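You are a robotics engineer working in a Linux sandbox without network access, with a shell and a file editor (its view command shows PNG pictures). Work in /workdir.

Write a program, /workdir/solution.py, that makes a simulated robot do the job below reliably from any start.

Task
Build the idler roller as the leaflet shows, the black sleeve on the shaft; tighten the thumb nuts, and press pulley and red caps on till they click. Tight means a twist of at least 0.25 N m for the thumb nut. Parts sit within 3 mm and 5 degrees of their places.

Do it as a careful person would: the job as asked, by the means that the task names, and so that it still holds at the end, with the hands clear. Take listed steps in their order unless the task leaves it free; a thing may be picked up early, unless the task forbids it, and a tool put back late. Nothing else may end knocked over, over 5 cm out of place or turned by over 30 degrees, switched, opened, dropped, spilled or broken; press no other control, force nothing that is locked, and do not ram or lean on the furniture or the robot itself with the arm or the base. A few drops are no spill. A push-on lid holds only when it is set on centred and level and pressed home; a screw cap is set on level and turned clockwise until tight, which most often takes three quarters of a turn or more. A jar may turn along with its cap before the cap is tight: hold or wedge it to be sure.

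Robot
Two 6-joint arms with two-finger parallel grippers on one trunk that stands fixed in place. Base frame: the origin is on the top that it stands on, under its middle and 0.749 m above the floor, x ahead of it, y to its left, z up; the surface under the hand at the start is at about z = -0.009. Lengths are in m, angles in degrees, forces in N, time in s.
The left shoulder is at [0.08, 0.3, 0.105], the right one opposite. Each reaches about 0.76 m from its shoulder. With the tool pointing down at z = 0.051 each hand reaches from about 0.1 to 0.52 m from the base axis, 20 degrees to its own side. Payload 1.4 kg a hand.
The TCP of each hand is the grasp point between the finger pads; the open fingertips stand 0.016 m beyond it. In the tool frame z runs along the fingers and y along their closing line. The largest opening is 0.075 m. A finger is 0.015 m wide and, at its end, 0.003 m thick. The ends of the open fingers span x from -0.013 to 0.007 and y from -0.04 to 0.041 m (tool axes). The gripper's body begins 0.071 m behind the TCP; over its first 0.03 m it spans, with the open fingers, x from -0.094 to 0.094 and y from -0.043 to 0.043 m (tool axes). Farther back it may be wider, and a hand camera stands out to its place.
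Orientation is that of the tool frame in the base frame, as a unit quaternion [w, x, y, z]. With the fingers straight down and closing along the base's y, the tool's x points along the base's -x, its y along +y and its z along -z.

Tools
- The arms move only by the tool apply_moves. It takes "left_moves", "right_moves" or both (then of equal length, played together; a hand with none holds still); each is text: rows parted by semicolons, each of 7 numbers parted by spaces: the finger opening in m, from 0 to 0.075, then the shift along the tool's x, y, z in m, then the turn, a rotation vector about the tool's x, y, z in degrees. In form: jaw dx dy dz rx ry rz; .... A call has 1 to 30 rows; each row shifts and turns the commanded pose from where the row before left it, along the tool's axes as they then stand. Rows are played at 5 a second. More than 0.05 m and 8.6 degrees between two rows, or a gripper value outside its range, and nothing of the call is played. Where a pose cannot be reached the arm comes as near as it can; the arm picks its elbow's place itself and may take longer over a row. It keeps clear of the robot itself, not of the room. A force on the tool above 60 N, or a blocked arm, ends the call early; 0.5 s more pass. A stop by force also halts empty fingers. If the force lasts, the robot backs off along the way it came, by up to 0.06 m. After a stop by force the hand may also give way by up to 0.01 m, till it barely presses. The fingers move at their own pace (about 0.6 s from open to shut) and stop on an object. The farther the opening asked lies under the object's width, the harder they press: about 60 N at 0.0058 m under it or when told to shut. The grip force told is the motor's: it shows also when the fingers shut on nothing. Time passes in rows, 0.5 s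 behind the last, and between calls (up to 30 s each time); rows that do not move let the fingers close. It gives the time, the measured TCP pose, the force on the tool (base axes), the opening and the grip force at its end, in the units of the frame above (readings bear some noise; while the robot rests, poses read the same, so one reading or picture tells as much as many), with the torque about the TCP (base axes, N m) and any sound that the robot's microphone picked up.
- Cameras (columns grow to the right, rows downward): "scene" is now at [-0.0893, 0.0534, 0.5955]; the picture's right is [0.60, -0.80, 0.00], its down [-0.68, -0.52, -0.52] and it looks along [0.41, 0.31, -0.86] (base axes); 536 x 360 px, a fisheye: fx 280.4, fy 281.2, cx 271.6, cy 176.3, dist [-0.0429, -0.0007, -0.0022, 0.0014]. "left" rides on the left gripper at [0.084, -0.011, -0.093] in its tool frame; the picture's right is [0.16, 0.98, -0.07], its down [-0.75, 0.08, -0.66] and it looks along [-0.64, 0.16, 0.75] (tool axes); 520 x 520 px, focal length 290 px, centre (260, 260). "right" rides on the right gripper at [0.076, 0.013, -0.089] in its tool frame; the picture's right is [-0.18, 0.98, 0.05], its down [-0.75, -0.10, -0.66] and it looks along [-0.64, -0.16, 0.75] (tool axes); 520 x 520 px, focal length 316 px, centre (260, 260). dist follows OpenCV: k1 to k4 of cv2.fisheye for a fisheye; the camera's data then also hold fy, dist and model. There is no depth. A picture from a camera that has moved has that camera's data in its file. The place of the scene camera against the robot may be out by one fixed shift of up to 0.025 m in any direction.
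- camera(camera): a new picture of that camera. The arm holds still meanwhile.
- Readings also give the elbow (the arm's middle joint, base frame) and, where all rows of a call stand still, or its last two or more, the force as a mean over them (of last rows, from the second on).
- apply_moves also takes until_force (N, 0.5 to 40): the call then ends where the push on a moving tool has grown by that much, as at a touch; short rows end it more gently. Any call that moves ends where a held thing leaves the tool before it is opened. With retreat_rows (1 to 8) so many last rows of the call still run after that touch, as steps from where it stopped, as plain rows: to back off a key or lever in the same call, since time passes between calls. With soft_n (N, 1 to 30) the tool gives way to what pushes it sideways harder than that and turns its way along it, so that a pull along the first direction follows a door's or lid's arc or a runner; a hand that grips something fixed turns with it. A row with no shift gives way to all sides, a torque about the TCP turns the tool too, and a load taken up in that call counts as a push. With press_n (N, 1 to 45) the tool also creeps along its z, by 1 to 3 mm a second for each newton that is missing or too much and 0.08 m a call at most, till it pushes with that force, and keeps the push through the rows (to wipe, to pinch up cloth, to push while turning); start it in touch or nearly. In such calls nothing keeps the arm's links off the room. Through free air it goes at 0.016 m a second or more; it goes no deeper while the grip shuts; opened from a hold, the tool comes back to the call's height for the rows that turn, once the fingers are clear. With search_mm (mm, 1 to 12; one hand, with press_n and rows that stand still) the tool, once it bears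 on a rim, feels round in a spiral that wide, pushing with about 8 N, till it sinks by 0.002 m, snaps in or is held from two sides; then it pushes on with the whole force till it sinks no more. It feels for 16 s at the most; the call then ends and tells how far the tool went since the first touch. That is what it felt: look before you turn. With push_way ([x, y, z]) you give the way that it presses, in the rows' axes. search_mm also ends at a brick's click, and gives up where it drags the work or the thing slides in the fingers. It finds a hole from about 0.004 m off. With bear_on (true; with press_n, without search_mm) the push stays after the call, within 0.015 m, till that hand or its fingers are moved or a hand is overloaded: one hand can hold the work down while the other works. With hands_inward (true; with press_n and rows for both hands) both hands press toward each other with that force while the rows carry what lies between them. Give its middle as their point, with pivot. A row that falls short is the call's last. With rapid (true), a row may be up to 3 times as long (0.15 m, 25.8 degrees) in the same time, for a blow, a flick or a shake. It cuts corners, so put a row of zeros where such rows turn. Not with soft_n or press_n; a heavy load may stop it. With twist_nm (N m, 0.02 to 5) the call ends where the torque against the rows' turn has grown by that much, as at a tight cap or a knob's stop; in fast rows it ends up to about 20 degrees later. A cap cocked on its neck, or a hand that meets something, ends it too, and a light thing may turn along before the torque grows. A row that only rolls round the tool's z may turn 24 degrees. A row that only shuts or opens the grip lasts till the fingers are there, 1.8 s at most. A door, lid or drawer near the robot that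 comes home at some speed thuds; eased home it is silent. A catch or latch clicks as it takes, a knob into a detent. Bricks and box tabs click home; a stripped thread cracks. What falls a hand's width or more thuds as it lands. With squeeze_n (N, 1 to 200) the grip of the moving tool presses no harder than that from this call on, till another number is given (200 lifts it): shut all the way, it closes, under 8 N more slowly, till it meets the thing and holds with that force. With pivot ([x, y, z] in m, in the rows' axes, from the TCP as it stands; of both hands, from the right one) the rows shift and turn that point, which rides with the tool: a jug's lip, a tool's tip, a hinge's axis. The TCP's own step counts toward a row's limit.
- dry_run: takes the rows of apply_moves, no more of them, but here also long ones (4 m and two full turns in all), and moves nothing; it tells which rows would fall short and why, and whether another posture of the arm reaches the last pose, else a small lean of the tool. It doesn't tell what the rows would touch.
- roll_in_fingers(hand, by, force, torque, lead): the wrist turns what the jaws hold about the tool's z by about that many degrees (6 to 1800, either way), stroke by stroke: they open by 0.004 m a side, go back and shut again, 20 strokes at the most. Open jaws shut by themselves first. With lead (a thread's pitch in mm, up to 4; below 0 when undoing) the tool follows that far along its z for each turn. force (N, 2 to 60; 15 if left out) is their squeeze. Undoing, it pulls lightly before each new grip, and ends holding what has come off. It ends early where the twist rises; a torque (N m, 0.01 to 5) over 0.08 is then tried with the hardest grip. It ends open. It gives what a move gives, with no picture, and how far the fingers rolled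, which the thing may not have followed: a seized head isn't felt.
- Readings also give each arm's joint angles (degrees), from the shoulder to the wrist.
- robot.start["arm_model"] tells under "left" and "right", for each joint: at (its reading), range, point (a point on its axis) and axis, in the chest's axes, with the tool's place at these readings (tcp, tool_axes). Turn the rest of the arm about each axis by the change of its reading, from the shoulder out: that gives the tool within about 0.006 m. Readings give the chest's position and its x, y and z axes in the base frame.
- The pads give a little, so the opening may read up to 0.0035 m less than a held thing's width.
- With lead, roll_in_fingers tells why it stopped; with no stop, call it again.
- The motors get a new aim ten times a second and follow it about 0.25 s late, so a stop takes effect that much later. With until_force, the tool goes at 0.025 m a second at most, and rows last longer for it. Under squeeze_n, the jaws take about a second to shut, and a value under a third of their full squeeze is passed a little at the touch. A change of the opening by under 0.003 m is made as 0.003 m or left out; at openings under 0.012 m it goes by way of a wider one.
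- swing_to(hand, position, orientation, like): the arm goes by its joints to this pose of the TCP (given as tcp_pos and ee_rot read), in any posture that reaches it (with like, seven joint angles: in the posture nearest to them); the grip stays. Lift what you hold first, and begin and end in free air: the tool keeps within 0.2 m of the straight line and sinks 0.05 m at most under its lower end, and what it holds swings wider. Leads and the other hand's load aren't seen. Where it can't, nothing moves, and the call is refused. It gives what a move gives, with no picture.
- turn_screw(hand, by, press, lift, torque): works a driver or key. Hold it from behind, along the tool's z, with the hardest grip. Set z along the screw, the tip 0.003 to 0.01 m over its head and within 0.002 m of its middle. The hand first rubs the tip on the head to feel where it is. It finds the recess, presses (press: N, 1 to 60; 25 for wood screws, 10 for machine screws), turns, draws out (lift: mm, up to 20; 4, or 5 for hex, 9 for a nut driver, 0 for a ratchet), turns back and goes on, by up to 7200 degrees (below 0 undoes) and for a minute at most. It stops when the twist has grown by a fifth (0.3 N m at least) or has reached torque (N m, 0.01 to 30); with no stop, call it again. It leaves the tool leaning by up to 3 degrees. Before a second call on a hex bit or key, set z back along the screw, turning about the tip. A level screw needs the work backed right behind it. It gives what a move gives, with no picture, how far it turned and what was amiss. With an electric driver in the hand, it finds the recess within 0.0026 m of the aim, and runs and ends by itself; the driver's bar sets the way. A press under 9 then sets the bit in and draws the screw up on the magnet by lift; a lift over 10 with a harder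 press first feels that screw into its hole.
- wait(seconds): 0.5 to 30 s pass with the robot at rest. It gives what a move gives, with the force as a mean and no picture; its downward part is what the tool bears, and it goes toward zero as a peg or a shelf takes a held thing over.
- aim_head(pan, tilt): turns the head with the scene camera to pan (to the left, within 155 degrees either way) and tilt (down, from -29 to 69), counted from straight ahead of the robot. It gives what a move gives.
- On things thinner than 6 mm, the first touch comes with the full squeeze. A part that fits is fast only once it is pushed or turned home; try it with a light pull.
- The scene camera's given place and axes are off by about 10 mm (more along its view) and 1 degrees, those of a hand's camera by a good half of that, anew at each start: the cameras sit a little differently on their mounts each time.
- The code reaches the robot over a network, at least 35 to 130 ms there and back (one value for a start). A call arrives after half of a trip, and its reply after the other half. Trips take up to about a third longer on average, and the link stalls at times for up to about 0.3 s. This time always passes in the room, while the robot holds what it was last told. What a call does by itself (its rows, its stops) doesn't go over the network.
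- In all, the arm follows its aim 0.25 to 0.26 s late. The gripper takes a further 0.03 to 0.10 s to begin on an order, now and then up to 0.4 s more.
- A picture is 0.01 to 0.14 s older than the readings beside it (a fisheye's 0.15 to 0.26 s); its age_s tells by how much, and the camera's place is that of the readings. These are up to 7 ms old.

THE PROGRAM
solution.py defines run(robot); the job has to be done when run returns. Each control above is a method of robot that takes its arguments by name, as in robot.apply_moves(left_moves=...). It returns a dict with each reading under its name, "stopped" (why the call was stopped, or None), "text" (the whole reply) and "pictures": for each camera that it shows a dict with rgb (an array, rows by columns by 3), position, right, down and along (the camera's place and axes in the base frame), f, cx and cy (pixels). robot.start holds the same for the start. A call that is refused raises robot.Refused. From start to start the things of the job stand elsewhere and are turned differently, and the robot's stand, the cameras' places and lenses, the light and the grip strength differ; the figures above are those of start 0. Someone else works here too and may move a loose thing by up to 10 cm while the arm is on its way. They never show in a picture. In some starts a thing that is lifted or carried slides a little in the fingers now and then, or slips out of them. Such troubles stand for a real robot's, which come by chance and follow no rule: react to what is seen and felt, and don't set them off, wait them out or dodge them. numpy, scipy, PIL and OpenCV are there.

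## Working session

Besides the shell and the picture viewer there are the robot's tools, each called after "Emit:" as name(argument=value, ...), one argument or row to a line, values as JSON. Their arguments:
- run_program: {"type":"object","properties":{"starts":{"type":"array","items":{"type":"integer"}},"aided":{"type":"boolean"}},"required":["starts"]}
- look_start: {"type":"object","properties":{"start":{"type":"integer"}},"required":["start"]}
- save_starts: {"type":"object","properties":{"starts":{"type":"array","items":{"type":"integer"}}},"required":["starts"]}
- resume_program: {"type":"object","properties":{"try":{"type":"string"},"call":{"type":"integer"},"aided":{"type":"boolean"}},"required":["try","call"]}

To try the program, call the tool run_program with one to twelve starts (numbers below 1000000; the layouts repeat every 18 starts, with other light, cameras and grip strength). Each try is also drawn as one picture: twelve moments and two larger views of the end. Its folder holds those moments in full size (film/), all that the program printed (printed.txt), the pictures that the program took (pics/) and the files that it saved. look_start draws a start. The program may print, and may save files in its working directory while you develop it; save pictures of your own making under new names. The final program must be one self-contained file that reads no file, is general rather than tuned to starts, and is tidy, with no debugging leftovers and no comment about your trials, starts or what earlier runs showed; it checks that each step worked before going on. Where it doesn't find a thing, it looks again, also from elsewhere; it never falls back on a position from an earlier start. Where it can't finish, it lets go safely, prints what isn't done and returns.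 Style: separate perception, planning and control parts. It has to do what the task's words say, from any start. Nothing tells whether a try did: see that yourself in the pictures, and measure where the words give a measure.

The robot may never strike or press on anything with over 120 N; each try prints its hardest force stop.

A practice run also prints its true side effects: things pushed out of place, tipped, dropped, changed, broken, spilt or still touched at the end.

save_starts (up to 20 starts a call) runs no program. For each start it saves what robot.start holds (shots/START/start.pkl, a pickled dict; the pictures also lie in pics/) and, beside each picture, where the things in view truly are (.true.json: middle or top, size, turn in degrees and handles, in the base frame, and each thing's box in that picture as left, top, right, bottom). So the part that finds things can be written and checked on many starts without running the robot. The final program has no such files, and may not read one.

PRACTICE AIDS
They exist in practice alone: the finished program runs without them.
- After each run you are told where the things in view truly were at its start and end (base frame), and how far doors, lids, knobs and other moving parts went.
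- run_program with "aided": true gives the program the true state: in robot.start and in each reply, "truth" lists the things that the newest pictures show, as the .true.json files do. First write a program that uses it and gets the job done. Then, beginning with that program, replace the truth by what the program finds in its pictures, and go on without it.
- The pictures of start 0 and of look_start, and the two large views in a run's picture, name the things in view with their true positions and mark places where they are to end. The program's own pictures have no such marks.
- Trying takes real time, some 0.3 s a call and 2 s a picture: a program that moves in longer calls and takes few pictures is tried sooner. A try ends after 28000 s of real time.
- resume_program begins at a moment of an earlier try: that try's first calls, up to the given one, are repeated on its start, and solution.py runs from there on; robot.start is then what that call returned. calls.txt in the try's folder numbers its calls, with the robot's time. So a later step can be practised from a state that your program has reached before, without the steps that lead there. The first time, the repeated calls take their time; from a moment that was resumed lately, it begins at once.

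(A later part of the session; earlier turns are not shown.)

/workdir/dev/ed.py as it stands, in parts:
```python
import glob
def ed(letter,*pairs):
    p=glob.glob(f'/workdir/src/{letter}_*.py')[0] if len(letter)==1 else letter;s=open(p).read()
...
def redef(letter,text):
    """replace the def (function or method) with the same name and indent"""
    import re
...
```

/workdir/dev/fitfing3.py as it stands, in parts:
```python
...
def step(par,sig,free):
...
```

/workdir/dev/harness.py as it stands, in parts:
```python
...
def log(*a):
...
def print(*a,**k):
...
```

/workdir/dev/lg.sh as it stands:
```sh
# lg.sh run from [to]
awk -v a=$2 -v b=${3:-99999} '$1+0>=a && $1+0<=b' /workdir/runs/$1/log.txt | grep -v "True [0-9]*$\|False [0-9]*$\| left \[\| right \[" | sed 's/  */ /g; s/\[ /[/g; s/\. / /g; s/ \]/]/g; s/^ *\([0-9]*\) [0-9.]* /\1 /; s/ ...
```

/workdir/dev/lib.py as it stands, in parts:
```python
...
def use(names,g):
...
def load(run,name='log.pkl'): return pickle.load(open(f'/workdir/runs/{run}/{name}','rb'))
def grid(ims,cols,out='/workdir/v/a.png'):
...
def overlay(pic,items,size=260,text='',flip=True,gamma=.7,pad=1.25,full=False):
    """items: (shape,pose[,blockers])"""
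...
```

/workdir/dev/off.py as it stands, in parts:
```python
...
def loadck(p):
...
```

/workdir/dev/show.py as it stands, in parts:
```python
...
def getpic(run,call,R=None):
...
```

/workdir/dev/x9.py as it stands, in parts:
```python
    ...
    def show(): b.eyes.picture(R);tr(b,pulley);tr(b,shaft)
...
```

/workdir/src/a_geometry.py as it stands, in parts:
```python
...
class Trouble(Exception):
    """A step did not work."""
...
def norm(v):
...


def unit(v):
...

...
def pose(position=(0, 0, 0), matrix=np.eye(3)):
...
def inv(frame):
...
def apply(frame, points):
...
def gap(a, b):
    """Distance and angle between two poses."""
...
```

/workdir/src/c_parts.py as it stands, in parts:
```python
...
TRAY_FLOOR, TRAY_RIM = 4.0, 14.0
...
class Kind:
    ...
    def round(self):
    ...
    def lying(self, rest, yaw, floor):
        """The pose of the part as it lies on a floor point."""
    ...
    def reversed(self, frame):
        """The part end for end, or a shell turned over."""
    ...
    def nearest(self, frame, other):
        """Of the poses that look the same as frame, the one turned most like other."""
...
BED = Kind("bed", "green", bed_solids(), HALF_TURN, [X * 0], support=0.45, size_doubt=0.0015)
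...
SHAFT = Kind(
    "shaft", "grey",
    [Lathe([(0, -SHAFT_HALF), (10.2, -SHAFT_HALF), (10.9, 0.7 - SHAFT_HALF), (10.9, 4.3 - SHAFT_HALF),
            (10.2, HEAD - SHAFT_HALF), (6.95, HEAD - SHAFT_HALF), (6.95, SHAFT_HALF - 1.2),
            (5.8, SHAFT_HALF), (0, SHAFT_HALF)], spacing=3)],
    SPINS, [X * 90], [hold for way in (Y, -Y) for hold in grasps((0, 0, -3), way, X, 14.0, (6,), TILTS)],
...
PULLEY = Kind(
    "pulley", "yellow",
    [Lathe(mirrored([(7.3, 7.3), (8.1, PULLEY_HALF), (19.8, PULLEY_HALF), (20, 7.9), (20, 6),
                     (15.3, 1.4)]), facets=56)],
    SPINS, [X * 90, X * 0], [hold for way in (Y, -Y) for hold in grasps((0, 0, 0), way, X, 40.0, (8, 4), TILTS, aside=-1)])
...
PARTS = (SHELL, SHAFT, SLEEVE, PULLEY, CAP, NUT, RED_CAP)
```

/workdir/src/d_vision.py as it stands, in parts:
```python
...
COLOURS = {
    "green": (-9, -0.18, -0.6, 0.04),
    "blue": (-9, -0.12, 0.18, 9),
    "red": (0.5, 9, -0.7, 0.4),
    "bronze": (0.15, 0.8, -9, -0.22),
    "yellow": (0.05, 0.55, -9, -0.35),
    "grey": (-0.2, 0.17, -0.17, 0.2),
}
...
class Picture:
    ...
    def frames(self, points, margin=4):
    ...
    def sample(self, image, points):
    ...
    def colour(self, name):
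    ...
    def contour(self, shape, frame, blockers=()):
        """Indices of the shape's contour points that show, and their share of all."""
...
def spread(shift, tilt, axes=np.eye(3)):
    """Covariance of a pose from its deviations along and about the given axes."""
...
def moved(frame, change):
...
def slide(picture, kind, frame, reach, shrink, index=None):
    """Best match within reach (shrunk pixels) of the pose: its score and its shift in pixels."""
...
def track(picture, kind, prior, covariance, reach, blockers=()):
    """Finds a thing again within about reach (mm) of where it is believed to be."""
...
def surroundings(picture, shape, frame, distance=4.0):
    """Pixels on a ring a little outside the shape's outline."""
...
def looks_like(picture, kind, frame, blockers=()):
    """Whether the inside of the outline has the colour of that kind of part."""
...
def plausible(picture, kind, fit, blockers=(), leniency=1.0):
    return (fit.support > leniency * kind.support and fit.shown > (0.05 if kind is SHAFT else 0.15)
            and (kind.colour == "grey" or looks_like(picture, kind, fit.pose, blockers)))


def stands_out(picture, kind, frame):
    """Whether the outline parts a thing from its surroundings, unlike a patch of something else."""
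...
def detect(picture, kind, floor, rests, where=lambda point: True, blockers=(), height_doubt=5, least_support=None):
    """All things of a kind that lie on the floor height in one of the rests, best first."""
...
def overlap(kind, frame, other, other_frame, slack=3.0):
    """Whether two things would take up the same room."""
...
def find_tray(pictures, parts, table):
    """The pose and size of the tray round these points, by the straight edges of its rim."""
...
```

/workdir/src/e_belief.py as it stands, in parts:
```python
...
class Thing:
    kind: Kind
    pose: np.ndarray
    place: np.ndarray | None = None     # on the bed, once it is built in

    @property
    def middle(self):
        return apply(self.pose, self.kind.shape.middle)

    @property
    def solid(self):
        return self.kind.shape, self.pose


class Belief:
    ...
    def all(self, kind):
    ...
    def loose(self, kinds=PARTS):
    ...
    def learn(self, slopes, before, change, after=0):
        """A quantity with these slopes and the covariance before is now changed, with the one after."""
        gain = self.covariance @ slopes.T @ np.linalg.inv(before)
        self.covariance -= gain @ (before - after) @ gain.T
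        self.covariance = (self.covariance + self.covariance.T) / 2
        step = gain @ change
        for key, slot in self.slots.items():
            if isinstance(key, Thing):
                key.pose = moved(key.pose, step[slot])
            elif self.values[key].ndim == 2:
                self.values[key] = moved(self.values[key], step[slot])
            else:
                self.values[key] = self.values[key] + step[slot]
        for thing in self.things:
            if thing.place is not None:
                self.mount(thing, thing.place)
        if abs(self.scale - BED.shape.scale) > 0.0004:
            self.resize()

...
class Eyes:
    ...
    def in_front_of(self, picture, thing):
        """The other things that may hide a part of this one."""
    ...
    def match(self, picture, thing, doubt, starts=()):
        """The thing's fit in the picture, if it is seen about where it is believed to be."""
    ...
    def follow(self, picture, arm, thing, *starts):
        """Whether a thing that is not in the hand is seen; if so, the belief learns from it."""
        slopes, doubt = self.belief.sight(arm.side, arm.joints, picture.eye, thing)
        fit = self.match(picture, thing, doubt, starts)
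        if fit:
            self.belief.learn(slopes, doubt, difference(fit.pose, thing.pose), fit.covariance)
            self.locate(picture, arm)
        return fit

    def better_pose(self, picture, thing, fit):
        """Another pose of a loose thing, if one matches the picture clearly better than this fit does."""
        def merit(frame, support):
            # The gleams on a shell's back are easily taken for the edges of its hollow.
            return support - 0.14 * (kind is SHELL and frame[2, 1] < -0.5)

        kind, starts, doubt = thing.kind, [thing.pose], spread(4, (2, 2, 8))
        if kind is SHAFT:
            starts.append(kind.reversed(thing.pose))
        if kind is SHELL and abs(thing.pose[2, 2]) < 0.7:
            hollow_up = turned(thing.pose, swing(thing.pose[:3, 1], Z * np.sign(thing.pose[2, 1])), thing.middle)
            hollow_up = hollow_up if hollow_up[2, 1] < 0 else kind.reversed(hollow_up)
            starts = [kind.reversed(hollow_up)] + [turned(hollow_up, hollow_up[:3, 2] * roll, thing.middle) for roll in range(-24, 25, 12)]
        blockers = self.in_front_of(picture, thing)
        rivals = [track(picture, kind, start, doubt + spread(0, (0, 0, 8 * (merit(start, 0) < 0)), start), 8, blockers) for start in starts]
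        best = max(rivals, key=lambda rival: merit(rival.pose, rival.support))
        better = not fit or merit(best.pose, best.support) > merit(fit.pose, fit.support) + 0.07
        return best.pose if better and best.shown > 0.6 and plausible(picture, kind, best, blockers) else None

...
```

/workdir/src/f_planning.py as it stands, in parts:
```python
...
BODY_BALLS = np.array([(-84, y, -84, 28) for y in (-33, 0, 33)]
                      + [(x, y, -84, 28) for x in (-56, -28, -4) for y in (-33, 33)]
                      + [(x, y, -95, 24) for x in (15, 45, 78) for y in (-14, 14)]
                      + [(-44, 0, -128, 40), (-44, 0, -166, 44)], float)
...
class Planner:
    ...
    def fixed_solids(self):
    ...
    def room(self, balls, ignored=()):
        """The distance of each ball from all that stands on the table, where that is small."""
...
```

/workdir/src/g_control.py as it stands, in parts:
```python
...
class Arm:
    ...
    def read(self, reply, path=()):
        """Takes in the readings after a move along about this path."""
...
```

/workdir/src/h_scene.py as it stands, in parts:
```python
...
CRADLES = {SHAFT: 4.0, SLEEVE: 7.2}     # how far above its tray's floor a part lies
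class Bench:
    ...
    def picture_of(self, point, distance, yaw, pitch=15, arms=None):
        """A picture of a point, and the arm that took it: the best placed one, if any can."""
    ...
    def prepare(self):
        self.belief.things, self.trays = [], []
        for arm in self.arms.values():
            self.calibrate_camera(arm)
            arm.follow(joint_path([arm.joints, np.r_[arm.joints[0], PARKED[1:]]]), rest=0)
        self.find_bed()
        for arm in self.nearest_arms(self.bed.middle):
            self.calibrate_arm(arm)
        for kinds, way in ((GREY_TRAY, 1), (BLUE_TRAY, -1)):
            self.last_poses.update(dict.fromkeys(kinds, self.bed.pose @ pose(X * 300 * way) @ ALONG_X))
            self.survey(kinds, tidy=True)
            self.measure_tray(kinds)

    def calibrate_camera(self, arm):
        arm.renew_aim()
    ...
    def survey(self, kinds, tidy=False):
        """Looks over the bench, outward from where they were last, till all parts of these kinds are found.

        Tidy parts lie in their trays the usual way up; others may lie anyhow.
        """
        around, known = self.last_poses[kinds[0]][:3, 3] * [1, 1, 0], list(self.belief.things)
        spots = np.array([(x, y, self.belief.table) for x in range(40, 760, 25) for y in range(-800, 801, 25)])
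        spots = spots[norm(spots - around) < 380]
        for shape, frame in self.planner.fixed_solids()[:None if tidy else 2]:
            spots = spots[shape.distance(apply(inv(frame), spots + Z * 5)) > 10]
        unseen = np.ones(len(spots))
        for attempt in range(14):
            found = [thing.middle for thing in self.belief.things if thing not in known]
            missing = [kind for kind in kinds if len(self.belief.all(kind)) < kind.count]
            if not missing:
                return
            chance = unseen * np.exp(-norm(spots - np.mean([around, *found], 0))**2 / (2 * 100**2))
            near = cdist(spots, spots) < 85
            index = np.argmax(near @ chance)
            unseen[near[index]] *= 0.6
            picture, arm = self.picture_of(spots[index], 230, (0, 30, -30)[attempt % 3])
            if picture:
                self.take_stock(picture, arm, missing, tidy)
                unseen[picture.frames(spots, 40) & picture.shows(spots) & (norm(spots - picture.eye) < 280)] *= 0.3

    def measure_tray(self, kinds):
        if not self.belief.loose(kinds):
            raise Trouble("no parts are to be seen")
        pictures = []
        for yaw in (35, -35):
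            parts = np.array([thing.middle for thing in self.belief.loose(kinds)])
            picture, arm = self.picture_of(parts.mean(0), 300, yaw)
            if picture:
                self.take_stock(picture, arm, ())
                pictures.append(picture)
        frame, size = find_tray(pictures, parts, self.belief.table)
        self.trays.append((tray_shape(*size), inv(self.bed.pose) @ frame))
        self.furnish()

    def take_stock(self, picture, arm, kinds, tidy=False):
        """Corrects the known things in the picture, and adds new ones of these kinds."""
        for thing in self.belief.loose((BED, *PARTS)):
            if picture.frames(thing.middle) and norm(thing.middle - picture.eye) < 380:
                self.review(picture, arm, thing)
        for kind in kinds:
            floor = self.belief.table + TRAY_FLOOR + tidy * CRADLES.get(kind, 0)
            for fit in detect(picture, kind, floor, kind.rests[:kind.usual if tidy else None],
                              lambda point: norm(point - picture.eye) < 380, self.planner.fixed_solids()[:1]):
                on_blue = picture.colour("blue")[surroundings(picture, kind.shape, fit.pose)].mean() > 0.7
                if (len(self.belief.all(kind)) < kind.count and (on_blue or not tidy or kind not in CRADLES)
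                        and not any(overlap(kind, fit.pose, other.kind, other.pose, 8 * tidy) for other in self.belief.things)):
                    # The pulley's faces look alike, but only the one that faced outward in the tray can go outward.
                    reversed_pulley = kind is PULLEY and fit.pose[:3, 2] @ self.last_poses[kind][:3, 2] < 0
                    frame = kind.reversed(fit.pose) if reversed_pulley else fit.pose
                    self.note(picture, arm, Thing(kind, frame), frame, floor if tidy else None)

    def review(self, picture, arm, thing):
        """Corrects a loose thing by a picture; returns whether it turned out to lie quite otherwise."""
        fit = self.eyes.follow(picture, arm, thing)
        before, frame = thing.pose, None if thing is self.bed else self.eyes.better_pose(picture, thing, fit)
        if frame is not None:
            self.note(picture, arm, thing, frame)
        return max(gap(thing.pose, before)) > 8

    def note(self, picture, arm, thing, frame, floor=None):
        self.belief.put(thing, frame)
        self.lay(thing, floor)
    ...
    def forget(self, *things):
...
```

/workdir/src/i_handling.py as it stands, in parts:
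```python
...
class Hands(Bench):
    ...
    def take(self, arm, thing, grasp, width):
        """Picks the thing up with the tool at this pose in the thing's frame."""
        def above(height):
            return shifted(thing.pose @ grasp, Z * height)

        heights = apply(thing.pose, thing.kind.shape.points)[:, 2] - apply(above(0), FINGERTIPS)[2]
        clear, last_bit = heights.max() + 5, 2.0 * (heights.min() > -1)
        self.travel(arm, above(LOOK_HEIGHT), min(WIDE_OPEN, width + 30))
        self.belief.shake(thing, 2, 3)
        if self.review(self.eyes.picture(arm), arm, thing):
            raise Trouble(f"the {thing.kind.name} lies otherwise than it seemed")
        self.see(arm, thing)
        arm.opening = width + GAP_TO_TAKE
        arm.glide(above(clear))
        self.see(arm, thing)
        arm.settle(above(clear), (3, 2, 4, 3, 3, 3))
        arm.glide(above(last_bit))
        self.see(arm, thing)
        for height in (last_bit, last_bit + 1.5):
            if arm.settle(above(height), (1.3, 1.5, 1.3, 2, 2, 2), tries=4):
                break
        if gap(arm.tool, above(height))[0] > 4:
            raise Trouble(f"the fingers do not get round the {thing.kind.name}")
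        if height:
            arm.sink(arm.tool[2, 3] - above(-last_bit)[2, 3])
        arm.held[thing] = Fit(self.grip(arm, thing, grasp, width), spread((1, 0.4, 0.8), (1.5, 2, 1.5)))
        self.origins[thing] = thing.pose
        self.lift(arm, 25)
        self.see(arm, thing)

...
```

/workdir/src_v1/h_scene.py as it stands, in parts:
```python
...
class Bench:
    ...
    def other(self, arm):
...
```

View /workdir/v/a.png

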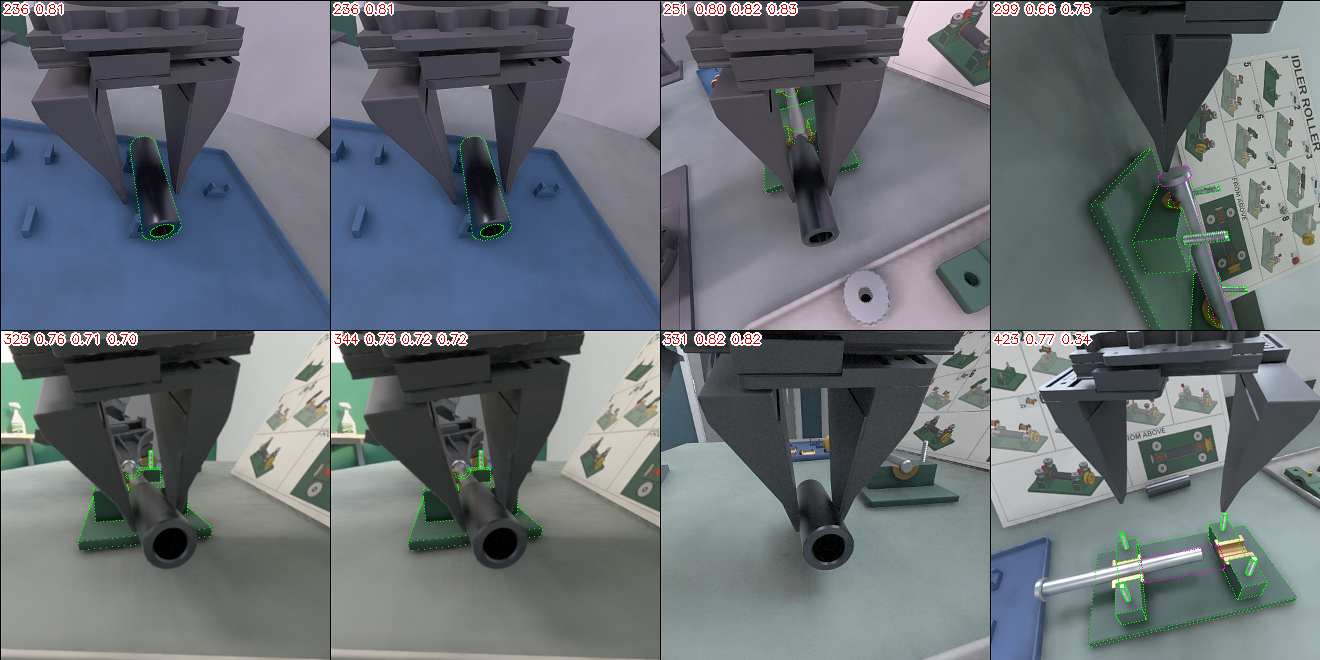

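```bash
cd /workdir && cat > dev/mv.py <<'E'
# mv.py run from to [side] [every]: lag, tip on the bed, force after each move
import sys;A=sys.argv[1:]
exec(open('/workdir/dev/lib.py').read());use('a',globals())
M=[m for m in load(A[0],'moves.pkl') if int(A[1])<=m['call']<=int(A[2]) and (len(A)<4 or m['side'][0] in A[3])]
f=lambda v,n=1:' '.join('%.*f'%(n,x) for x in v)
for i,m in enumerate(M[::int(A[4]) if len(A)>4 else 1]):
    print(m['call'],m['side'][0],m['name'][0]+m['text'],'tip',f(apply(inv(m['bed'])@m['tool'],[1,0,15])),'| lag',f(m['aim']-m['motors']),'| F',f(m['force'],0),'| q '+f(m['joints'],0) if i==0 else '')
E
python dev/mv.py 049_start0 260 274 r 2; echo; python dev/mv.py 049_start17 283 350 r 4; echo; python dev/mv.py 049_start17 283 350 l 2; W=130 sh dev/lg.sh 049_start17 283 350 | grep "TRUTH\|settle"
```

```text
260 r aJ tip 228.6 -161.5 49.9 | lag 0.2 0.7 1.0 -1.0 0.7 0.8 | F 1 -0 2 | q 71 0 32 -60 20 7
265 r aJ tip 234.7 -159.1 6.0 | lag 0.3 1.5 0.9 -2.6 1.0 -0.9 | F 1 -3 9 
268 r aJ tip 234.2 -159.5 5.9 | lag 0.3 1.9 0.9 -4.4 1.2 -0.7 | F -0 -4 10 
270 r aJ tip 233.9 -159.6 5.9 | lag 0.2 2.2 0.9 -5.1 1.3 1.1 | F -0 -4 10 
272 r aJ tip 233.9 -159.6 5.9 | lag 0.1 2.1 0.9 -5.1 1.3 1.1 | F -0 -5 10 
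274 r aJ tip 233.9 -159.6 5.9 | lag 0.1 2.1 0.9 -5.1 1.3 1.1 | F -1 -6 11 

283 r aJ tip 121.2 0.9 33.9 | lag 0.5 0.9 0.3 -2.0 -1.3 -0.6 | F 0 -1 -0 | q 56 14 22 -71 -1 19
287 r aJ tip 118.9 0.9 30.6 | lag 0.5 0.8 0.1 -3.3 0.8 -0.6 | F 0 -1 -1 
291 r aJ tip 112.0 1.7 30.9 | lag 0.5 -2.2 -1.7 -3.1 -0.7 0.8 | F 0 -0 -5 
305 r aJ tip 118.4 1.2 27.2 | lag -0.5 0.7 -1.6 -4.4 1.0 1.0 | F -4 -5 -1 
310 r aJ tip 118.5 1.1 26.8 | lag -0.3 0.6 -1.6 -5.5 1.5 -0.8 | F -3 -4 -2 
314 r aJ tip 118.3 0.7 26.6 | lag -0.1 0.7 -1.6 -5.8 1.7 -0.6 | F -3 -5 -2 
319 r aJ tip 118.3 0.5 26.6 | lag -0.1 0.7 -1.6 -5.9 2.0 1.2 | F -3 -6 -2 
324 r aJ tip 118.3 0.7 26.4 | lag -0.1 0.7 -1.7 -5.8 2.1 1.1 | F -2 -4 -2 
328 r aJ tip 118.3 0.7 26.4 | lag -0.1 0.7 -1.7 -6.1 2.3 1.1 | F -3 -5 -1 
333 r aJ tip 118.3 0.7 26.5 | lag -0.2 0.7 -1.7 -6.0 2.3 1.1 | F -2 -4 -2 
338 r aJ tip 118.3 0.7 26.5 | lag -0.2 0.7 -1.7 -6.0 2.3 1.1 | F -3 -5 -1 
342 r aJ tip 118.0 0.6 26.7 | lag -0.1 0.6 -1.7 -5.9 2.2 1.1 | F -3 -6 -1 
347 r aJ tip 118.2 0.6 26.5 | lag -0.3 0.6 -1.7 -6.0 2.3 1.1 | F -4 -5 -1 

293 l s tip -219.1 -284.5 121.5 | lag 0.4 -0.7 -1.0 0.7 0.7 0.5 | F 1 1 -1 | q 60 -10 22 -12 0 0
296 l aJ tip -104.5 2.3 33.1 | lag -0.2 -1.7 0.9 -1.1 -1.5 0.9 | F 1 4 -1 
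300 l aJ tip -95.4 3.5 34.3 | lag -0.5 -1.6 0.5 -0.4 -1.6 0.3 | F 3 4 -2 
285 settle False 3 [-1.7 -0.6 0.9 0.3 1.6 2.3]
288 settle False 3 [-3.5 -1.5 2.6 -0 2.3 1.9]
291 settle False 3 [-3.4 -0.5 2.2 0 1.6 1.5]
295 TRUTH shaft [-8.5 0.4 36] 162.0 90 belief [-6.4 -0 35.6]
297 TRUTH shaft [-8.5 0.4 36] 162.0 90 belief [-6.2 -0 35.6]
299 TRUTH shaft [-6.3 0 36] 162.0 90 belief [-4.7 -0 35.5]
301 settle True 2 [0.1 -0.1 0.9 0.1 0.3 0.1]
308 settle False 6 [-3.4 -1 4.1 0.1 -0.3 0.2]
315 settle False 6 [-3.6 -1.4 4.3 0 -0.2 -0.7]
322 settle False 6 [-3.6 -1.5 4.4 0.1 -0.1 -0.7]
329 settle False 6 [-3.9 -1.4 4.4 0.2 -0.1 -0.7]
336 settle False 6 [-3.8 -1.3 4.4 0.2 -0.1 -0.7]
343 settle False 6 [-3.5 -1.4 4.2 0.2 -0.1 -0.7]
350 settle False 6 [-3.6 -1.3 4.3 0.1 -0.1 -0.7]
```

```bash
cd /workdir && python dev/mv.py 049_start0 336 420 rl 3; W=130 sh dev/lg.sh 049_start0 336 420 | grep "TRUTH\|settle\|ramp"
```

```text
336 r aJ tip 126.0 0.8 51.3 | lag -0.5 -2.4 0.8 -1.6 0.1 1.2 | F 1 5 -2 | q 66 19 15 -67 -23 13
340 l s tip -169.4 -294.8 124.4 | lag 0.5 -0.8 0.8 0.3 0.7 -0.8 | F 3 1 1 
345 l aJ tip -101.7 8.7 41.5 | lag -1.1 0.2 1.4 0.3 2.2 1.1 | F 3 5 4 
349 l aJ tip -99.8 8.7 41.2 | lag -2.5 4.4 2.2 3.6 3.9 0.8 | F -1 7 14 
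352 l aJ tip -98.0 8.5 38.4 | lag -2.6 5.0 3.4 2.9 4.7 -0.8 | F 1 8 18 
356 r aJ tip 107.2 -0.5 24.9 | lag -0.0 0.5 -1.0 -2.0 -1.5 1.1 | F -1 -5 -1 
359 r aJ tip 106.5 4.2 26.6 | lag -0.3 0.5 -0.9 0.6 -1.5 1.0 | F -1 -2 -1 
363 r aJ tip 105.7 3.8 26.6 | lag -0.3 0.5 -0.9 -1.5 -1.7 0.9 | F -1 -3 -1 
367 l aJ tip -96.0 8.2 38.8 | lag -2.4 5.2 3.5 4.9 4.3 1.9 | F 2 6 17 
370 l aJ tip -94.4 6.7 38.4 | lag -3.3 5.2 3.8 5.3 4.4 0.7 | F 3 8 18 
373 l aJ tip -81.0 5.3 39.0 | lag -2.8 5.1 3.5 4.1 4.3 2.3 | F 3 8 18 
376 l aJ tip -82.1 7.9 42.1 | lag -0.2 0.3 0.5 -0.0 0.3 0.2 | F 1 4 5 
378 r aJ tip 106.0 3.9 26.6 | lag -0.6 -1.3 -1.2 0.7 0.9 -0.5 | F -0 -0 -2 
381 r aJ tip 105.6 3.9 47.1 | lag -0.5 0.8 -1.9 0.0 -1.9 1.1 | F -3 -4 -3 
384 r aJ tip 86.0 2.3 51.9 | lag 0.2 0.7 -1.4 -0.3 -1.8 1.5 | F -1 -7 -3 
387 r aJ tip 57.0 3.1 48.3 | lag 0.4 1.0 -1.5 0.3 -0.1 -0.7 | F -2 -6 -2 
390 r aJ tip 23.9 4.1 48.4 | lag -0.4 0.6 0.2 0.2 0.6 1.0 | F -3 -7 -2 
393 l aJ tip -91.9 8.9 44.1 | lag 0.8 1.5 -0.7 0.5 1.7 -1.0 | F -2 -4 2 
396 r aJ tip -5.3 3.5 42.4 | lag 0.3 -1.5 1.3 -1.3 1.1 -1.1 | F 2 6 2 
399 r aJ tip -4.9 3.5 40.3 | lag 0.0 2.8 0.8 1.1 1.2 -0.3 | F 0 -0 5 
402 r aJ tip -6.4 4.1 40.2 | lag -0.1 2.0 2.3 1.9 1.3 -0.3 | F 0 3 8 
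405 r aJ tip -6.8 3.1 40.2 | lag -0.8 3.2 -0.5 1.1 0.3 0.1 | F -4 -7 4 
408 r aJ tip -9.5 3.1 38.9 | lag -0.3 1.5 3.1 4.0 1.0 -0.4 | F 1 7 10 
411 r aJ tip 3.2 6.1 33.7 | lag -0.2 0.1 0.0 0.0 0.1 0.1 | F -0 0 2 
415 r s tip 3.4 6.5 68.8 | lag -0.0 1.7 -1.2 0.9 -0.0 0.0 | F -1 -3 -1 
418 l s tip -100.1 6.6 54.4 | lag 0.6 1.7 -1.5 1.3 1.1 -1.5 | F -3 -4 1 
342 TRUTH shaft [-8 0.9 33] -23.0 90 belief [-7.6 -0 32.6]
344 TRUTH shaft [-8 0.9 33] -23.0 90 belief [-7.7 -0.1 32.6]
346 TRUTH shaft [-8 0.9 33] -23.0 90 belief [-7.3 -0.1 32.5]
354 settle False 8 [6.2 -4 -6.1 -3 -1.4 -0.1]
361 settle False 6 [-0.5 -1.2 -1 0.3 0.3 2]
365 settle True 3 [-0.1 0.5 -0.3 -0.4 0.1 2.6]
366 TRUTH sleeve [108.1 1.3 32] -19.0 89 belief [109.1 0.2 32.7]
369 settle False 3 [5.9 -3.7 -6.8 -2.4 -0.8 0.1]
372 settle False 3 [-1.9 -1.2 -6.7 -1.2 0.4 2.2]
375 settle False 3 [3.8 -1.3 -7 -0.9 0.8 2.2]
399 ramp ('r', [-4.9, 3.5, 40.3]) [-1 -3 2.] [0 -0 5.]
400 ramp ('r', [-4.9, 3.5, 40.3]) [-2 -3 2.] [0 0 4.]
401 ramp ('r', [-6.6, 3.5, 40.7]) [-2 -3 3.] [-1 -5 3.]
402 ramp ('r', [-6.4, 4.1, 40.2]) [-2 -3 3.] [0 3 8.]
403 ramp ('r', [-6.5, 2.2, 39.9]) [-1 -3 3.] [-2 -6 4.]
404 ramp ('r', [-6.4, 2.5, 39.3]) [-2 -3 4.] [0 5 8.]
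405 ramp ('r', [-6.8, 3.1, 40.2]) [-2 -4 3.] [-4 -7 4.]
406 ramp ('r', [-6.1, 3.6, 39.2]) [-2 -3 4.] [-0 6 8.]
407 ramp ('r', [-9.8, 3.0, 40.3]) [-2 -3 1.] [-3 -7 3.]
408 ramp ('r', [-9.5, 3.1, 38.9]) [-2 -4 4.] [1 7 10.]
409 ramp ('r', [-6.1, 3.6, 38.9]) [-1 -3 2.] [-2 -4 5.]
414 TRUTH sleeve [3 5.6 43] 28.0 81 belief [0 0 32.7]
```

```bash
cd /workdir && cat > /tmp/t7.py <<'E'
exec(open('/workdir/dev/off.py').read())
import glob
b=loadck(sorted(glob.glob('/workdir/runs/049_start0/ck*'))[-1][14:]);M=load('049_start0','moves.pkl')
pu=b.belief.all(PULLEY)[0]
for c,s in ((352,'left'),(370,'left'),(270,'right'),(274,'right')):
    m=[m for m in M if m['call']==c and m['side']==s][0];T=m['tool'];F=np.array(m['force']);Mo=m['moment']*1000
    r=np.cross(F,Mo)/(F@F);f=unit(F)
    print(c,'axes',(inv(m['bed'])@T)[:3,:3].T.round(2).tolist(),'line of force (tool)',(r@T[:3,:3]).round(),(f@T[:3,:3]).round(2),'cam',b.eyes.mounts[s][:3,3].round())
    balls=np.c_[apply(T,BODY_BALLS[:,:3]),BODY_BALLS[:,3]]
    print('   pulley in tool',apply(inv(T),pu.middle).round(),'room',np.minimum(b.planner.room(balls),balls[:,2]-balls[:,3]-b.belief.table).round(), 'tips',T[:3,3].round())
E
python /tmp/t7.py
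```

```text
Traceback (most recent call last):
  File "/tmp/t7.py", line 4, in <module>
    pu=b.belief.all(PULLEY)[0]
       ~~~~~~~~~~~~~~~~~~~~^^^
IndexError: list index out of range
```

```bash
cd /workdir && cat > /tmp/t8.py <<'E'
exec(open('/workdir/dev/off.py').read())
import glob
for d in sorted(glob.glob('/workdir/runs/049*')):
    f=sorted(glob.glob(d+'/ck*'))[0];b=loadck(f[14:]);print(f[18:],[k.name for k in PARTS for _ in range(k.count-len(b.belief.all(k)))])
E
python /tmp/t8.py; sed -i 's/^pu=.*/pu=Thing(PULLEY,pose((410,386,13)))/' /tmp/t7.py; python /tmp/t7.py; grep -a "sleeve ok" runs/049_start0/log.txt | head -8 | awk '{printf "%s ",$1}'
```

```text
start0/ck0125.pkl ['pulley']
start1/ck0090.pkl []
start10/ck0081.pkl []
start12/ck0091.pkl []
start14/ck0086.pkl []
start16/ck0116.pkl ['shaft']
start17/ck0087.pkl []
start2/ck0089.pkl []
start3/ck0083.pkl []
start4/ck0084.pkl []
start6/ck0086.pkl []
start9/ck0084.pkl []
352 axes [[0.68, -0.73, 0.06], [-0.26, -0.32, -0.91], [0.68, 0.61, -0.41]] line of force (tool) [-46.  58. -48.] [-0.16 -0.7  -0.7 ] cam [ 93. -12. -96.]
   pulley in tool [-48.  58. -78.] room [76. 46. 12. 78. 14. 80. 15. 81.  8. 73. 48. 75. 49. 77. 51. 55. 66.] tips [399. 281.  37.]
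370 axes [[0.67, -0.74, 0.05], [-0.28, -0.3, -0.91], [0.69, 0.59, -0.41]] line of force (tool) [-43.  62. -48.] [-0.23 -0.69 -0.69] cam [ 93. -12. -96.]
   pulley in tool [-49.  59. -80.] room [77. 47. 13. 78. 14. 80. 16. 81.  8. 73. 31. 74. 49. 76. 50. 55. 66.] tips [396. 278.  37.]
270 axes [[0.85, 0.25, -0.47], [0.37, -0.91, 0.18], [-0.38, -0.33, -0.86]] line of force (tool) [ 14. -19.  -5.] [-0.08  0.21 -0.98] cam [ 70.  13. -87.]
   pulley in tool [-350. -280.  129.] room [93. 63. 34. 84. 22. 71. 15. 60. 13. 67. 40. 54. 47. 26. 44. 43. 46.] tips [119.  22.  12.]
274 axes [[0.85, 0.25, -0.47], [0.37, -0.91, 0.18], [-0.38, -0.33, -0.86]] line of force (tool) [ 14. -21.  -5.] [-0.    0.23 -0.97] cam [ 70.  13. -87.]
   pulley in tool [-350. -280.  129.] room [93. 63. 34. 84. 22. 71. 15. 60. 13. 67. 40. 54. 47. 26. 44. 43. 46.] tips [119.  22.  12.]
77 80 84 87 93 99 102 105 
```

```bash
cd /workdir && cat > /tmp/t9.py <<'E'
import sys;__name__='x'
exec(open('/workdir/dev/show.py').read())
ims=[]
for run,kind,name,calls in (('049_start0',PULLEY,'belt pulley',(77,84,99)),('049_start16',SHAFT,'idler shaft',(80,95,110))):
  for c in calls:
    P,r=getpic(run,c);t=[t for t in r['truth'] if t['name']==name]
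    if not t: continue
    sl=[t for t in r['truth'] if t['name']=='roller sleeve'];sb=[p for n,p in r['things'] if n=='sleeve']
    off=sb[0][:3,3]-np.array(sl[0]['centre'])*1000 if sl and sb else 0
    p=np.array(t[0]['centre'])*1000+off
    f=max((track(P,kind,kind.lying(X*90,y,np.r_[p[:2],r['table']+4+4*(kind is SHAFT)]),spread(8,(2,2,10)),20) for y in range(0,360,10)),key=lambda f:f.support)
    core=apply(f.pose,kind.core);L=np.log(P.sample(P.rgb/P.white,core)+4)
    print(r['call'],kind.name,'sup %.2f shown %.2f'%(f.support,f.shown),stands_out(P,kind,f.pose),looks_like(P,kind,f.pose),np.percentile(L[:,0]-L[:,1],[10,50,90]),np.percentile(L[:,2]-L[:,1],[10,50,90]),P.white,len(detect(P,kind,r['table']+4+4*(kind is SHAFT),kind.rests[:1])),'blue',P.colour('blue')[surroundings(P,kind.shape,f.pose)].mean(),norm(p-P.eye).round())
    ims.append(overlay(P,[(kind.shape,f.pose)],220,str(c),full=True))
grid(ims,6)
E
python /tmp/t9.py
```

```text
77 pulley sup 0.94 shown 0.65 True True [0.21 0.27 0.3 ] [-1.89 -1.48 -0.94] [0.94 1.   1.03] 0 blue 0.6041667 184.0
80 shaft sup 0.70 shown 1.00 True True [-0.21  0.08  0.1 ] [-0.21 -0.15  0.22] [0.84 1.   1.35] 0 blue 0.5833333 352.0
95 shaft sup 0.65 shown 1.00 True False [-0.32 -0.26  0.02] [-0.08  0.27  0.3 ] [0.84 1.   1.35] 0 blue 0.41666666 227.0
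110 shaft sup 0.73 shown 0.65 True False [-0.29 -0.12  0.09] [-0.17  0.04  0.29] [0.84 1.   1.35] 0 blue 0.39583334 293.0
```

View /workdir/v/a.png

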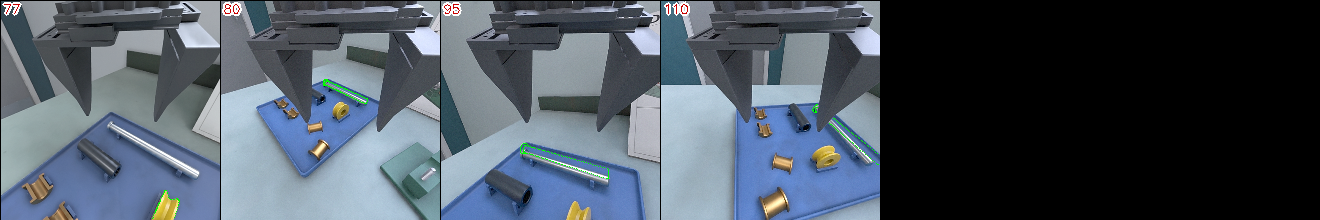

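```bash
cd /workdir && cat > /tmp/t9.py <<'E'
import sys;__name__='x'
exec(open('/workdir/dev/show.py').read())
_r=refine;L=[]
def refine(*a,**k):
    f=_r(*a,**k);L.append(f);return f
for run,kind,name,lo,hi in (('049_start0',PULLEY,'belt pulley',70,125),('049_start16',SHAFT,'idler shaft',60,116)):
  R=load(run,'pics.pkl')
  for r in R:
    if 'side' not in r or not lo<=r['call']<=hi: continue
    t=[t for t in r['truth'] if t['name']==name]
    if not t: print(r['call'],'-',end='; ');continue
    P,r=getpic(run,r['call'],R);p=np.array(t[0]['centre'])*1000;L.clear()
    D=detect(P,kind,r['table']+4+4*(kind is SHAFT),kind.rests[:1]);F=[f for f in L if norm(f.pose[:3,3]-p)<30]
    f=max(F,key=lambda f:f.support,default=None)
    print(r['call'],len(D),'d%d'%norm(p-P.eye),f and ('sup %.2f shown %.2f'%(f.support,f.shown),int(stands_out(P,kind,f.pose)),int(looks_like(P,kind,f.pose)),'blue %.2f'%P.colour('blue')[surroundings(P,kind.shape,f.pose)].mean()))
E
python /tmp/t9.py
```

```text
71 0 d622 None
77 0 d184 ('sup 0.94 shown 0.65', 1, 1, 'blue 0.60')
80 1 d249 ('sup 0.83 shown 1.00', 1, 1, 'blue 1.00')
84 -; 87 1 d198 ('sup 0.85 shown 1.00', 1, 1, 'blue 1.00')
90 -; 93 1 d272 ('sup 0.87 shown 0.84', 1, 1, 'blue 0.83')
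96 -; 99 -; 102 1 d338 ('sup 0.78 shown 1.00', 1, 1, 'blue 0.65')
105 1 d232 ('sup 0.85 shown 1.00', 1, 1, 'blue 1.00')
109 -; 112 1 d263 ('sup 0.81 shown 1.00', 1, 1, 'blue 1.00')
115 0 d167 None
119 -; 122 1 d280 ('sup 0.88 shown 1.00', 1, 1, 'blue 0.96')
125 1 d309 ('sup 0.84 shown 1.00', 1, 1, 'blue 0.44')
60 1 d720 None
63 0 d701 None
66 1 d733 None
71 0 d224 None
74 0 d308 None
77 0 d290 None
80 0 d354 None
83 0 d180 None
86 0 d386 None
89 0 d271 None
92 0 d437 None
95 0 d228 None
98 0 d233 None
101 0 d369 None
104 0 d175 None
107 0 d401 None
110 0 d295 None
113 0 d354 None
116 0 d385 None
```

```bash
cd /workdir && grep -a "^ 125 .*False$" runs/049_start0/log.txt | grep -av "bearing\|nut\|red" | cut -c13-50; cat > /tmp/t10.py <<'E'
import sys;__name__='x'
exec(open('/workdir/dev/show.py').read())
_r=refine;L=[]
def refine(*a,**k):
    f=_r(*a,**k);L.append(f);return f
for c in (71,77,83,95):
    P,r=getpic('049_start16',c);p=np.array([t for t in r['truth'] if t['name']=='idler shaft'][0]['centre'])*1000
    S=[slide(P,SHAFT,SHAFT.lying(X*90,y,np.r_[p[:2],r['table']+8]),14,3)[0] for y in range(0,360,10)]
    L.clear();detect(P,SHAFT,r['table']+8,SHAFT.rests[:1],lambda q:norm(q-P.eye)<380)
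    print(c,np.max(S),[(f.pose[:2,3].round().tolist(),round(f.support,2)) for f in L[::2]])
    for g in ((-0.2,0.3,-0.35,0.2),):
        o=COLOURS['grey'];COLOURS['grey']=g;P.cache.clear();print('   wide',[(f.pose[:2,3].round().tolist(),round(f.support,2),P.colour('blue')[surroundings(P,SHAFT.shape,f.pose)].mean()) for f in detect(P,SHAFT,r['table']+8,SHAFT.rests[:1],lambda q:norm(q-P.eye)<380)]);COLOURS['grey']=o
E
python /tmp/t10.py | sed 's/np.float[0-9]*//g'; grep -a "mount" runs/049_start*/log.txt | sed 's/.*start//; s/\/log.txt.*mount//; s/ 0\.\([0-9][0-9]\)[0-9]* \[.*\] \[/ .\1 [/' | tr '\n' ';'
```

```text
   bed [356.3 180.4  21.2] [0. 0. 1.] 
   shell [353.9 533.1   3.4] [-0.18 -0
   shell [416.3 382.1   3.9] [-0.99  0
   shaft [507.2 423.9   2.5] [ 0.18  0
   sleeve [428.7 484.6  14.9] [ 0.18  
   shell [343.2 376.8   2.7] [ 0.99 -0
   shell [344.3 479.4   3. ] [-0.18 -0
71 0.7855304 [([791.0, 149.0], 0.0), ([627.0, 222.0], (0.64)), ([658.0, 242.0], (0.49)), ([655.0, 260.0], (0.61)), ([607.0, 310.0], (0.41))]
   wide [([652.0, 257.0], (0.76), (0.9791667))]
77 0.5798012 [([815.0, 224.0], 0.0), ([745.0, 332.0], (0.26)), ([701.0, 282.0], (0.68)), ([626.0, 626.0], (0.71)), ([647.0, 413.0], (0.44))]
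   wide []
83 0.49974656 [([601.0, 313.0], (0.44)), ([671.0, 271.0], (0.58)), ([889.0, 549.0], (0.66)), ([619.0, 656.0], (0.53)), ([653.0, 253.0], (0.76))]
   wide [([937.0, 584.0], (0.62), (0.0))]
95 0.7506045 [([647.0, 249.0], (0.67)), ([647.0, 249.0], (0.67)), ([660.0, 260.0], (0.64)), ([657.0, 260.0], (0.54)), ([619.0, 314.0], (0.43))]
   wide [([650.0, 253.0], (0.76), (1.0)), ([688.0, 51.0], (0.67), (0.0)), ([847.0, 369.0], (0.49), (0.0))]
0 left .72 [0.94 1.   1.03];0 right .71 [0.94 1.   1.01];1 left .69 [0.95 1.   1.07];1 right .81 [0.93 1.   1.04];10 left .78 [0.99 1.   0.98];10 right .76 [0.98 1.   1.  ];12 left .79 [0.96 1.   0.99];12 right .74 [1.12 1.   1.07];14 left .78 [0.99 1.   1.01];14 right .79 [0.97 1.   0.98];16 left .76 [0.84 1.   1.35];16 right .67 [0.84 1.   1.11];17 left .79 [0.83 1.   1.09];17 right .68 [0.97 1.   0.95];2 left .66 [0.99 1.   1.05];2 right .72 [0.97 1.   1.  ];3 left .74 [0.92 1.   1.2 ];3 right .76 [0.94 1.   1.11];4 left .65 [1.08 1.   1.16];4 right .72 [0.95 1.   1.05];6 left .71 [0.95 1.   1.13];6 right .63 [0.97 1.   0.97];9 left .77 [0.89 1.   1.11];9 right .74 [0.88 1.   1.02];
```

```bash
cd /workdir && cat > /tmp/e2.py <<'E'
exec(open('/workdir/dev/ed.py').read())
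ed('d','"grey": (-0.2, 0.17, -0.17, 0.2)','"grey": (-0.2, 0.3, -0.35, 0.2)',
'(0.05 if kind is SHAFT else 0.15)','(0.05 if kind in (BED, SHAFT) else 0.15)')
ed('e','''    place: np.ndarray | None = None     # on the bed, once it is built in
''','''    place: np.ndarray | None = None     # on the bed, once it is built in
    support: float = 0.0                # of its last fit
''','''                key.pose = moved(key.pose, step[slot])
''','''                key.pose = key.kind.nearest(moved(key.pose, step[slot]), key.pose)
''','''        fit = self.match(picture, thing, doubt, starts)
        if fit:
            self.belief.learn''','''        fit = self.match(picture, thing, doubt, starts)
        if fit:
            thing.support = fit.support
            self.belief.learn''',
'''            starts.append(kind.reversed(thing.pose))
''','''            starts = [each @ pose(Z * slid) for each in (thing.pose, kind.reversed(thing.pose)) for slid in (0, 14, -14)]
''')
redef('h','''
    def take_stock(self, picture, arm, kinds, tidy=False):
        """Corrects the known things in the picture, forgets those that are gone, and adds new ones of these kinds."""
        def near(point):
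            return norm(point - picture.eye) < 380

        for thing in self.belief.loose((BED, *PARTS)):
            if picture.frames(thing.middle) and near(thing.middle) and not self.review(picture, arm, thing):
                if thing is not self.bed and picture.contour(*thing.solid, self.eyes.in_front_of(picture, thing))[1] > 0.9:
                    self.forget(thing)
        floors = {kind: self.belief.table + TRAY_FLOOR + tidy * CRADLES.get(kind, 0) for kind in kinds}
        finds = [(fit, kind) for kind in kinds for fit in detect(
            picture, kind, floors[kind], kind.rests[:kind.usual if tidy else None], near, self.planner.fixed_solids()[:1])]
        for fit, kind in sorted(finds, key=lambda find: -find[0].support):
            if tidy and kind in CRADLES and picture.colour("blue")[surroundings(picture, kind.shape, fit.pose)].mean() < 0.6:
                continue
            rivals = [other for other in self.belief.things if overlap(kind, fit.pose, other.kind, other.pose, 8 * tidy)]
            if not rivals and len(self.belief.all(kind)) == kind.count:
                rivals = [min(self.belief.all(kind), key=lambda other: (other.place is not None, other.support))]
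            if all(rival in self.belief.loose() and rival.support < fit.support - 0.12 for rival in rivals):
                self.forget(*rivals)
                # The pulley's faces look alike, but only the one that faced right in the tray can go outward.
                outward = self.bed.pose[:3, 0] if tidy else self.last_poses[kind][:3, 2]
                frame = kind.reversed(fit.pose) if kind is PULLEY and fit.pose[:3, 2] @ outward < 0 else fit.pose
                if len(self.belief.all(kind)) < kind.count:
                    self.note(picture, arm, Thing(kind, frame, support=fit.support), frame, floors[kind] if tidy else None)
''')
redef('h','''
    def review(self, picture, arm, thing):
        """Whether a loose thing is seen, though it may lie otherwise than was believed."""
        fit = self.eyes.follow(picture, arm, thing)
        frame = None if thing is self.bed else self.eyes.better_pose(picture, thing, fit)
        if frame is not None:
            self.note(picture, arm, thing, frame)
        return bool(fit) or frame is not None
''')
ed('h','self.take_stock(picture, arm, ())','self.take_stock(picture, arm, kinds, tidy=True)',
'''            self.survey(kinds, tidy=True)
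            self.measure_tray(kinds)
''','''            self.survey(kinds, tidy=True)
            self.measure_tray(kinds)
            self.survey(kinds, tidy=True)
''',
'''        around, known = self.last_poses[kinds[0]][:3, 3] * [1, 1, 0], list(self.belief.things)
''','''        around = self.last_poses[kinds[0]][:3, 3] * [1, 1, 0]
''','''            found = [thing.middle for thing in self.belief.things if thing not in known]
''','''            found = [thing.middle for thing in self.belief.loose(kinds) if tidy]
''',
'''        if not self.belief.loose(kinds):
            raise Trouble("no parts are to be seen")
        pictures = []
        for yaw in (35, -35):
            parts = np.array([thing.middle for thing in self.belief.loose(kinds)])
            picture, arm = self.picture_of(parts.mean(0), 300, yaw)
''','''        def parts():
            if not self.belief.loose(kinds):
                raise Trouble("no parts are to be seen")
            return np.array([thing.middle for thing in self.belief.loose(kinds)])

        pictures = []
        for yaw in (35, -35):
            picture, arm = self.picture_of(parts().mean(0), 300, yaw)
''','find_tray(pictures, parts, self.belief.table)','find_tray(pictures, parts(), self.belief.table)')
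ed('i','''        if self.review(self.eyes.picture(arm), arm, thing):
''','''        planned = thing.pose
        self.review(self.eyes.picture(arm), arm, thing)
        if max(gap(thing.pose, planned)) > 15:
''')
E
python /tmp/e2.py; for x in "14 443 462" "14 553 569" "1 598 621" "9 508 526"; do set -- $x; echo "-- $1"; W=110 sh dev/lg.sh 049_start$1 $2 $3 | grep "TRUTH\|lower\|grip\|HELD"; done; grep -a "grip" runs/049_start{14,1,9,2,4,6}/log.txt | awk '$(NF-0)!="" && $6<23 && $6>19.5 {print substr($1,10,7),$2,$5,$6}' | tr '\n' ';';  python dev/show.py 049_start14 6 220 449:shell:2 556:shell:2 612:shell:2 049_start1 604:shell:2 049_start9 513:shell:2 049_start6 480:shell:2
```

```text
-- 14
448 TRUTH shell [57 1 56.] 90.0 177 belief [57 1.6 55.4]
460 lower False [-0.4 -0.4 1 -0.8 -0.9 -0.2]
-- 14
554 HELD shell 0.81 [-1 -0 1 1 6 0.]
556 TRUTH shell [56 1 56.] 90.0 176 belief [56.6 1.5 56]
568 lower False [-2.1 -1.2 4 0.3 -0.3 0.7]
-- 1
604 TRUTH shell [56.3 0.5 56] 106.0 175 belief [58 1.1 55.1]
616 lower False [-6.7 -0.7 5.7 -0.1 2.4 0.5]
-- 9
513 TRUTH shell [-52.4 1.8 53] -121.0 178 belief [-53.1 1.3 52.2]
525 lower False [-0.7 -0.3 1.2 -1.7 -0.4 -1]
start14 439 21.1 22.31;start14 537 21.4 22.3;start14 601 21.4 22.29;start1/ 560 20.5 22.22;start1/ 684 20.0 22.18;start9/ 203 21.3 22.25;start9/ 238 21.6 22.24;start9/ 436 19.0 20.5;start9/ 499 18.9 20.5;start9/ 552 18.9 20.48;start9/ 586 22.1 22.35;start9/ 627 22.1 22.35;start2/ 294 21.5 22.26;start2/ 483 18.8 20.39;start2/ 514 18.8 20.39;start2/ 548 21.8 22.23;start2/ 580 21.8 22.23;start4/ 460 21.2 22.64;start4/ 509 21.2 22.63;start6/ 214 21.7 22.56;start6/ 244 21.7 22.54;start6/ 473 19.4 20.73;start6/ 532 19.0 20.73;start6/ 566 22.4 22.61;start6/ 599 22.4 22.61;start6/ 630 22.4 22.61;
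```

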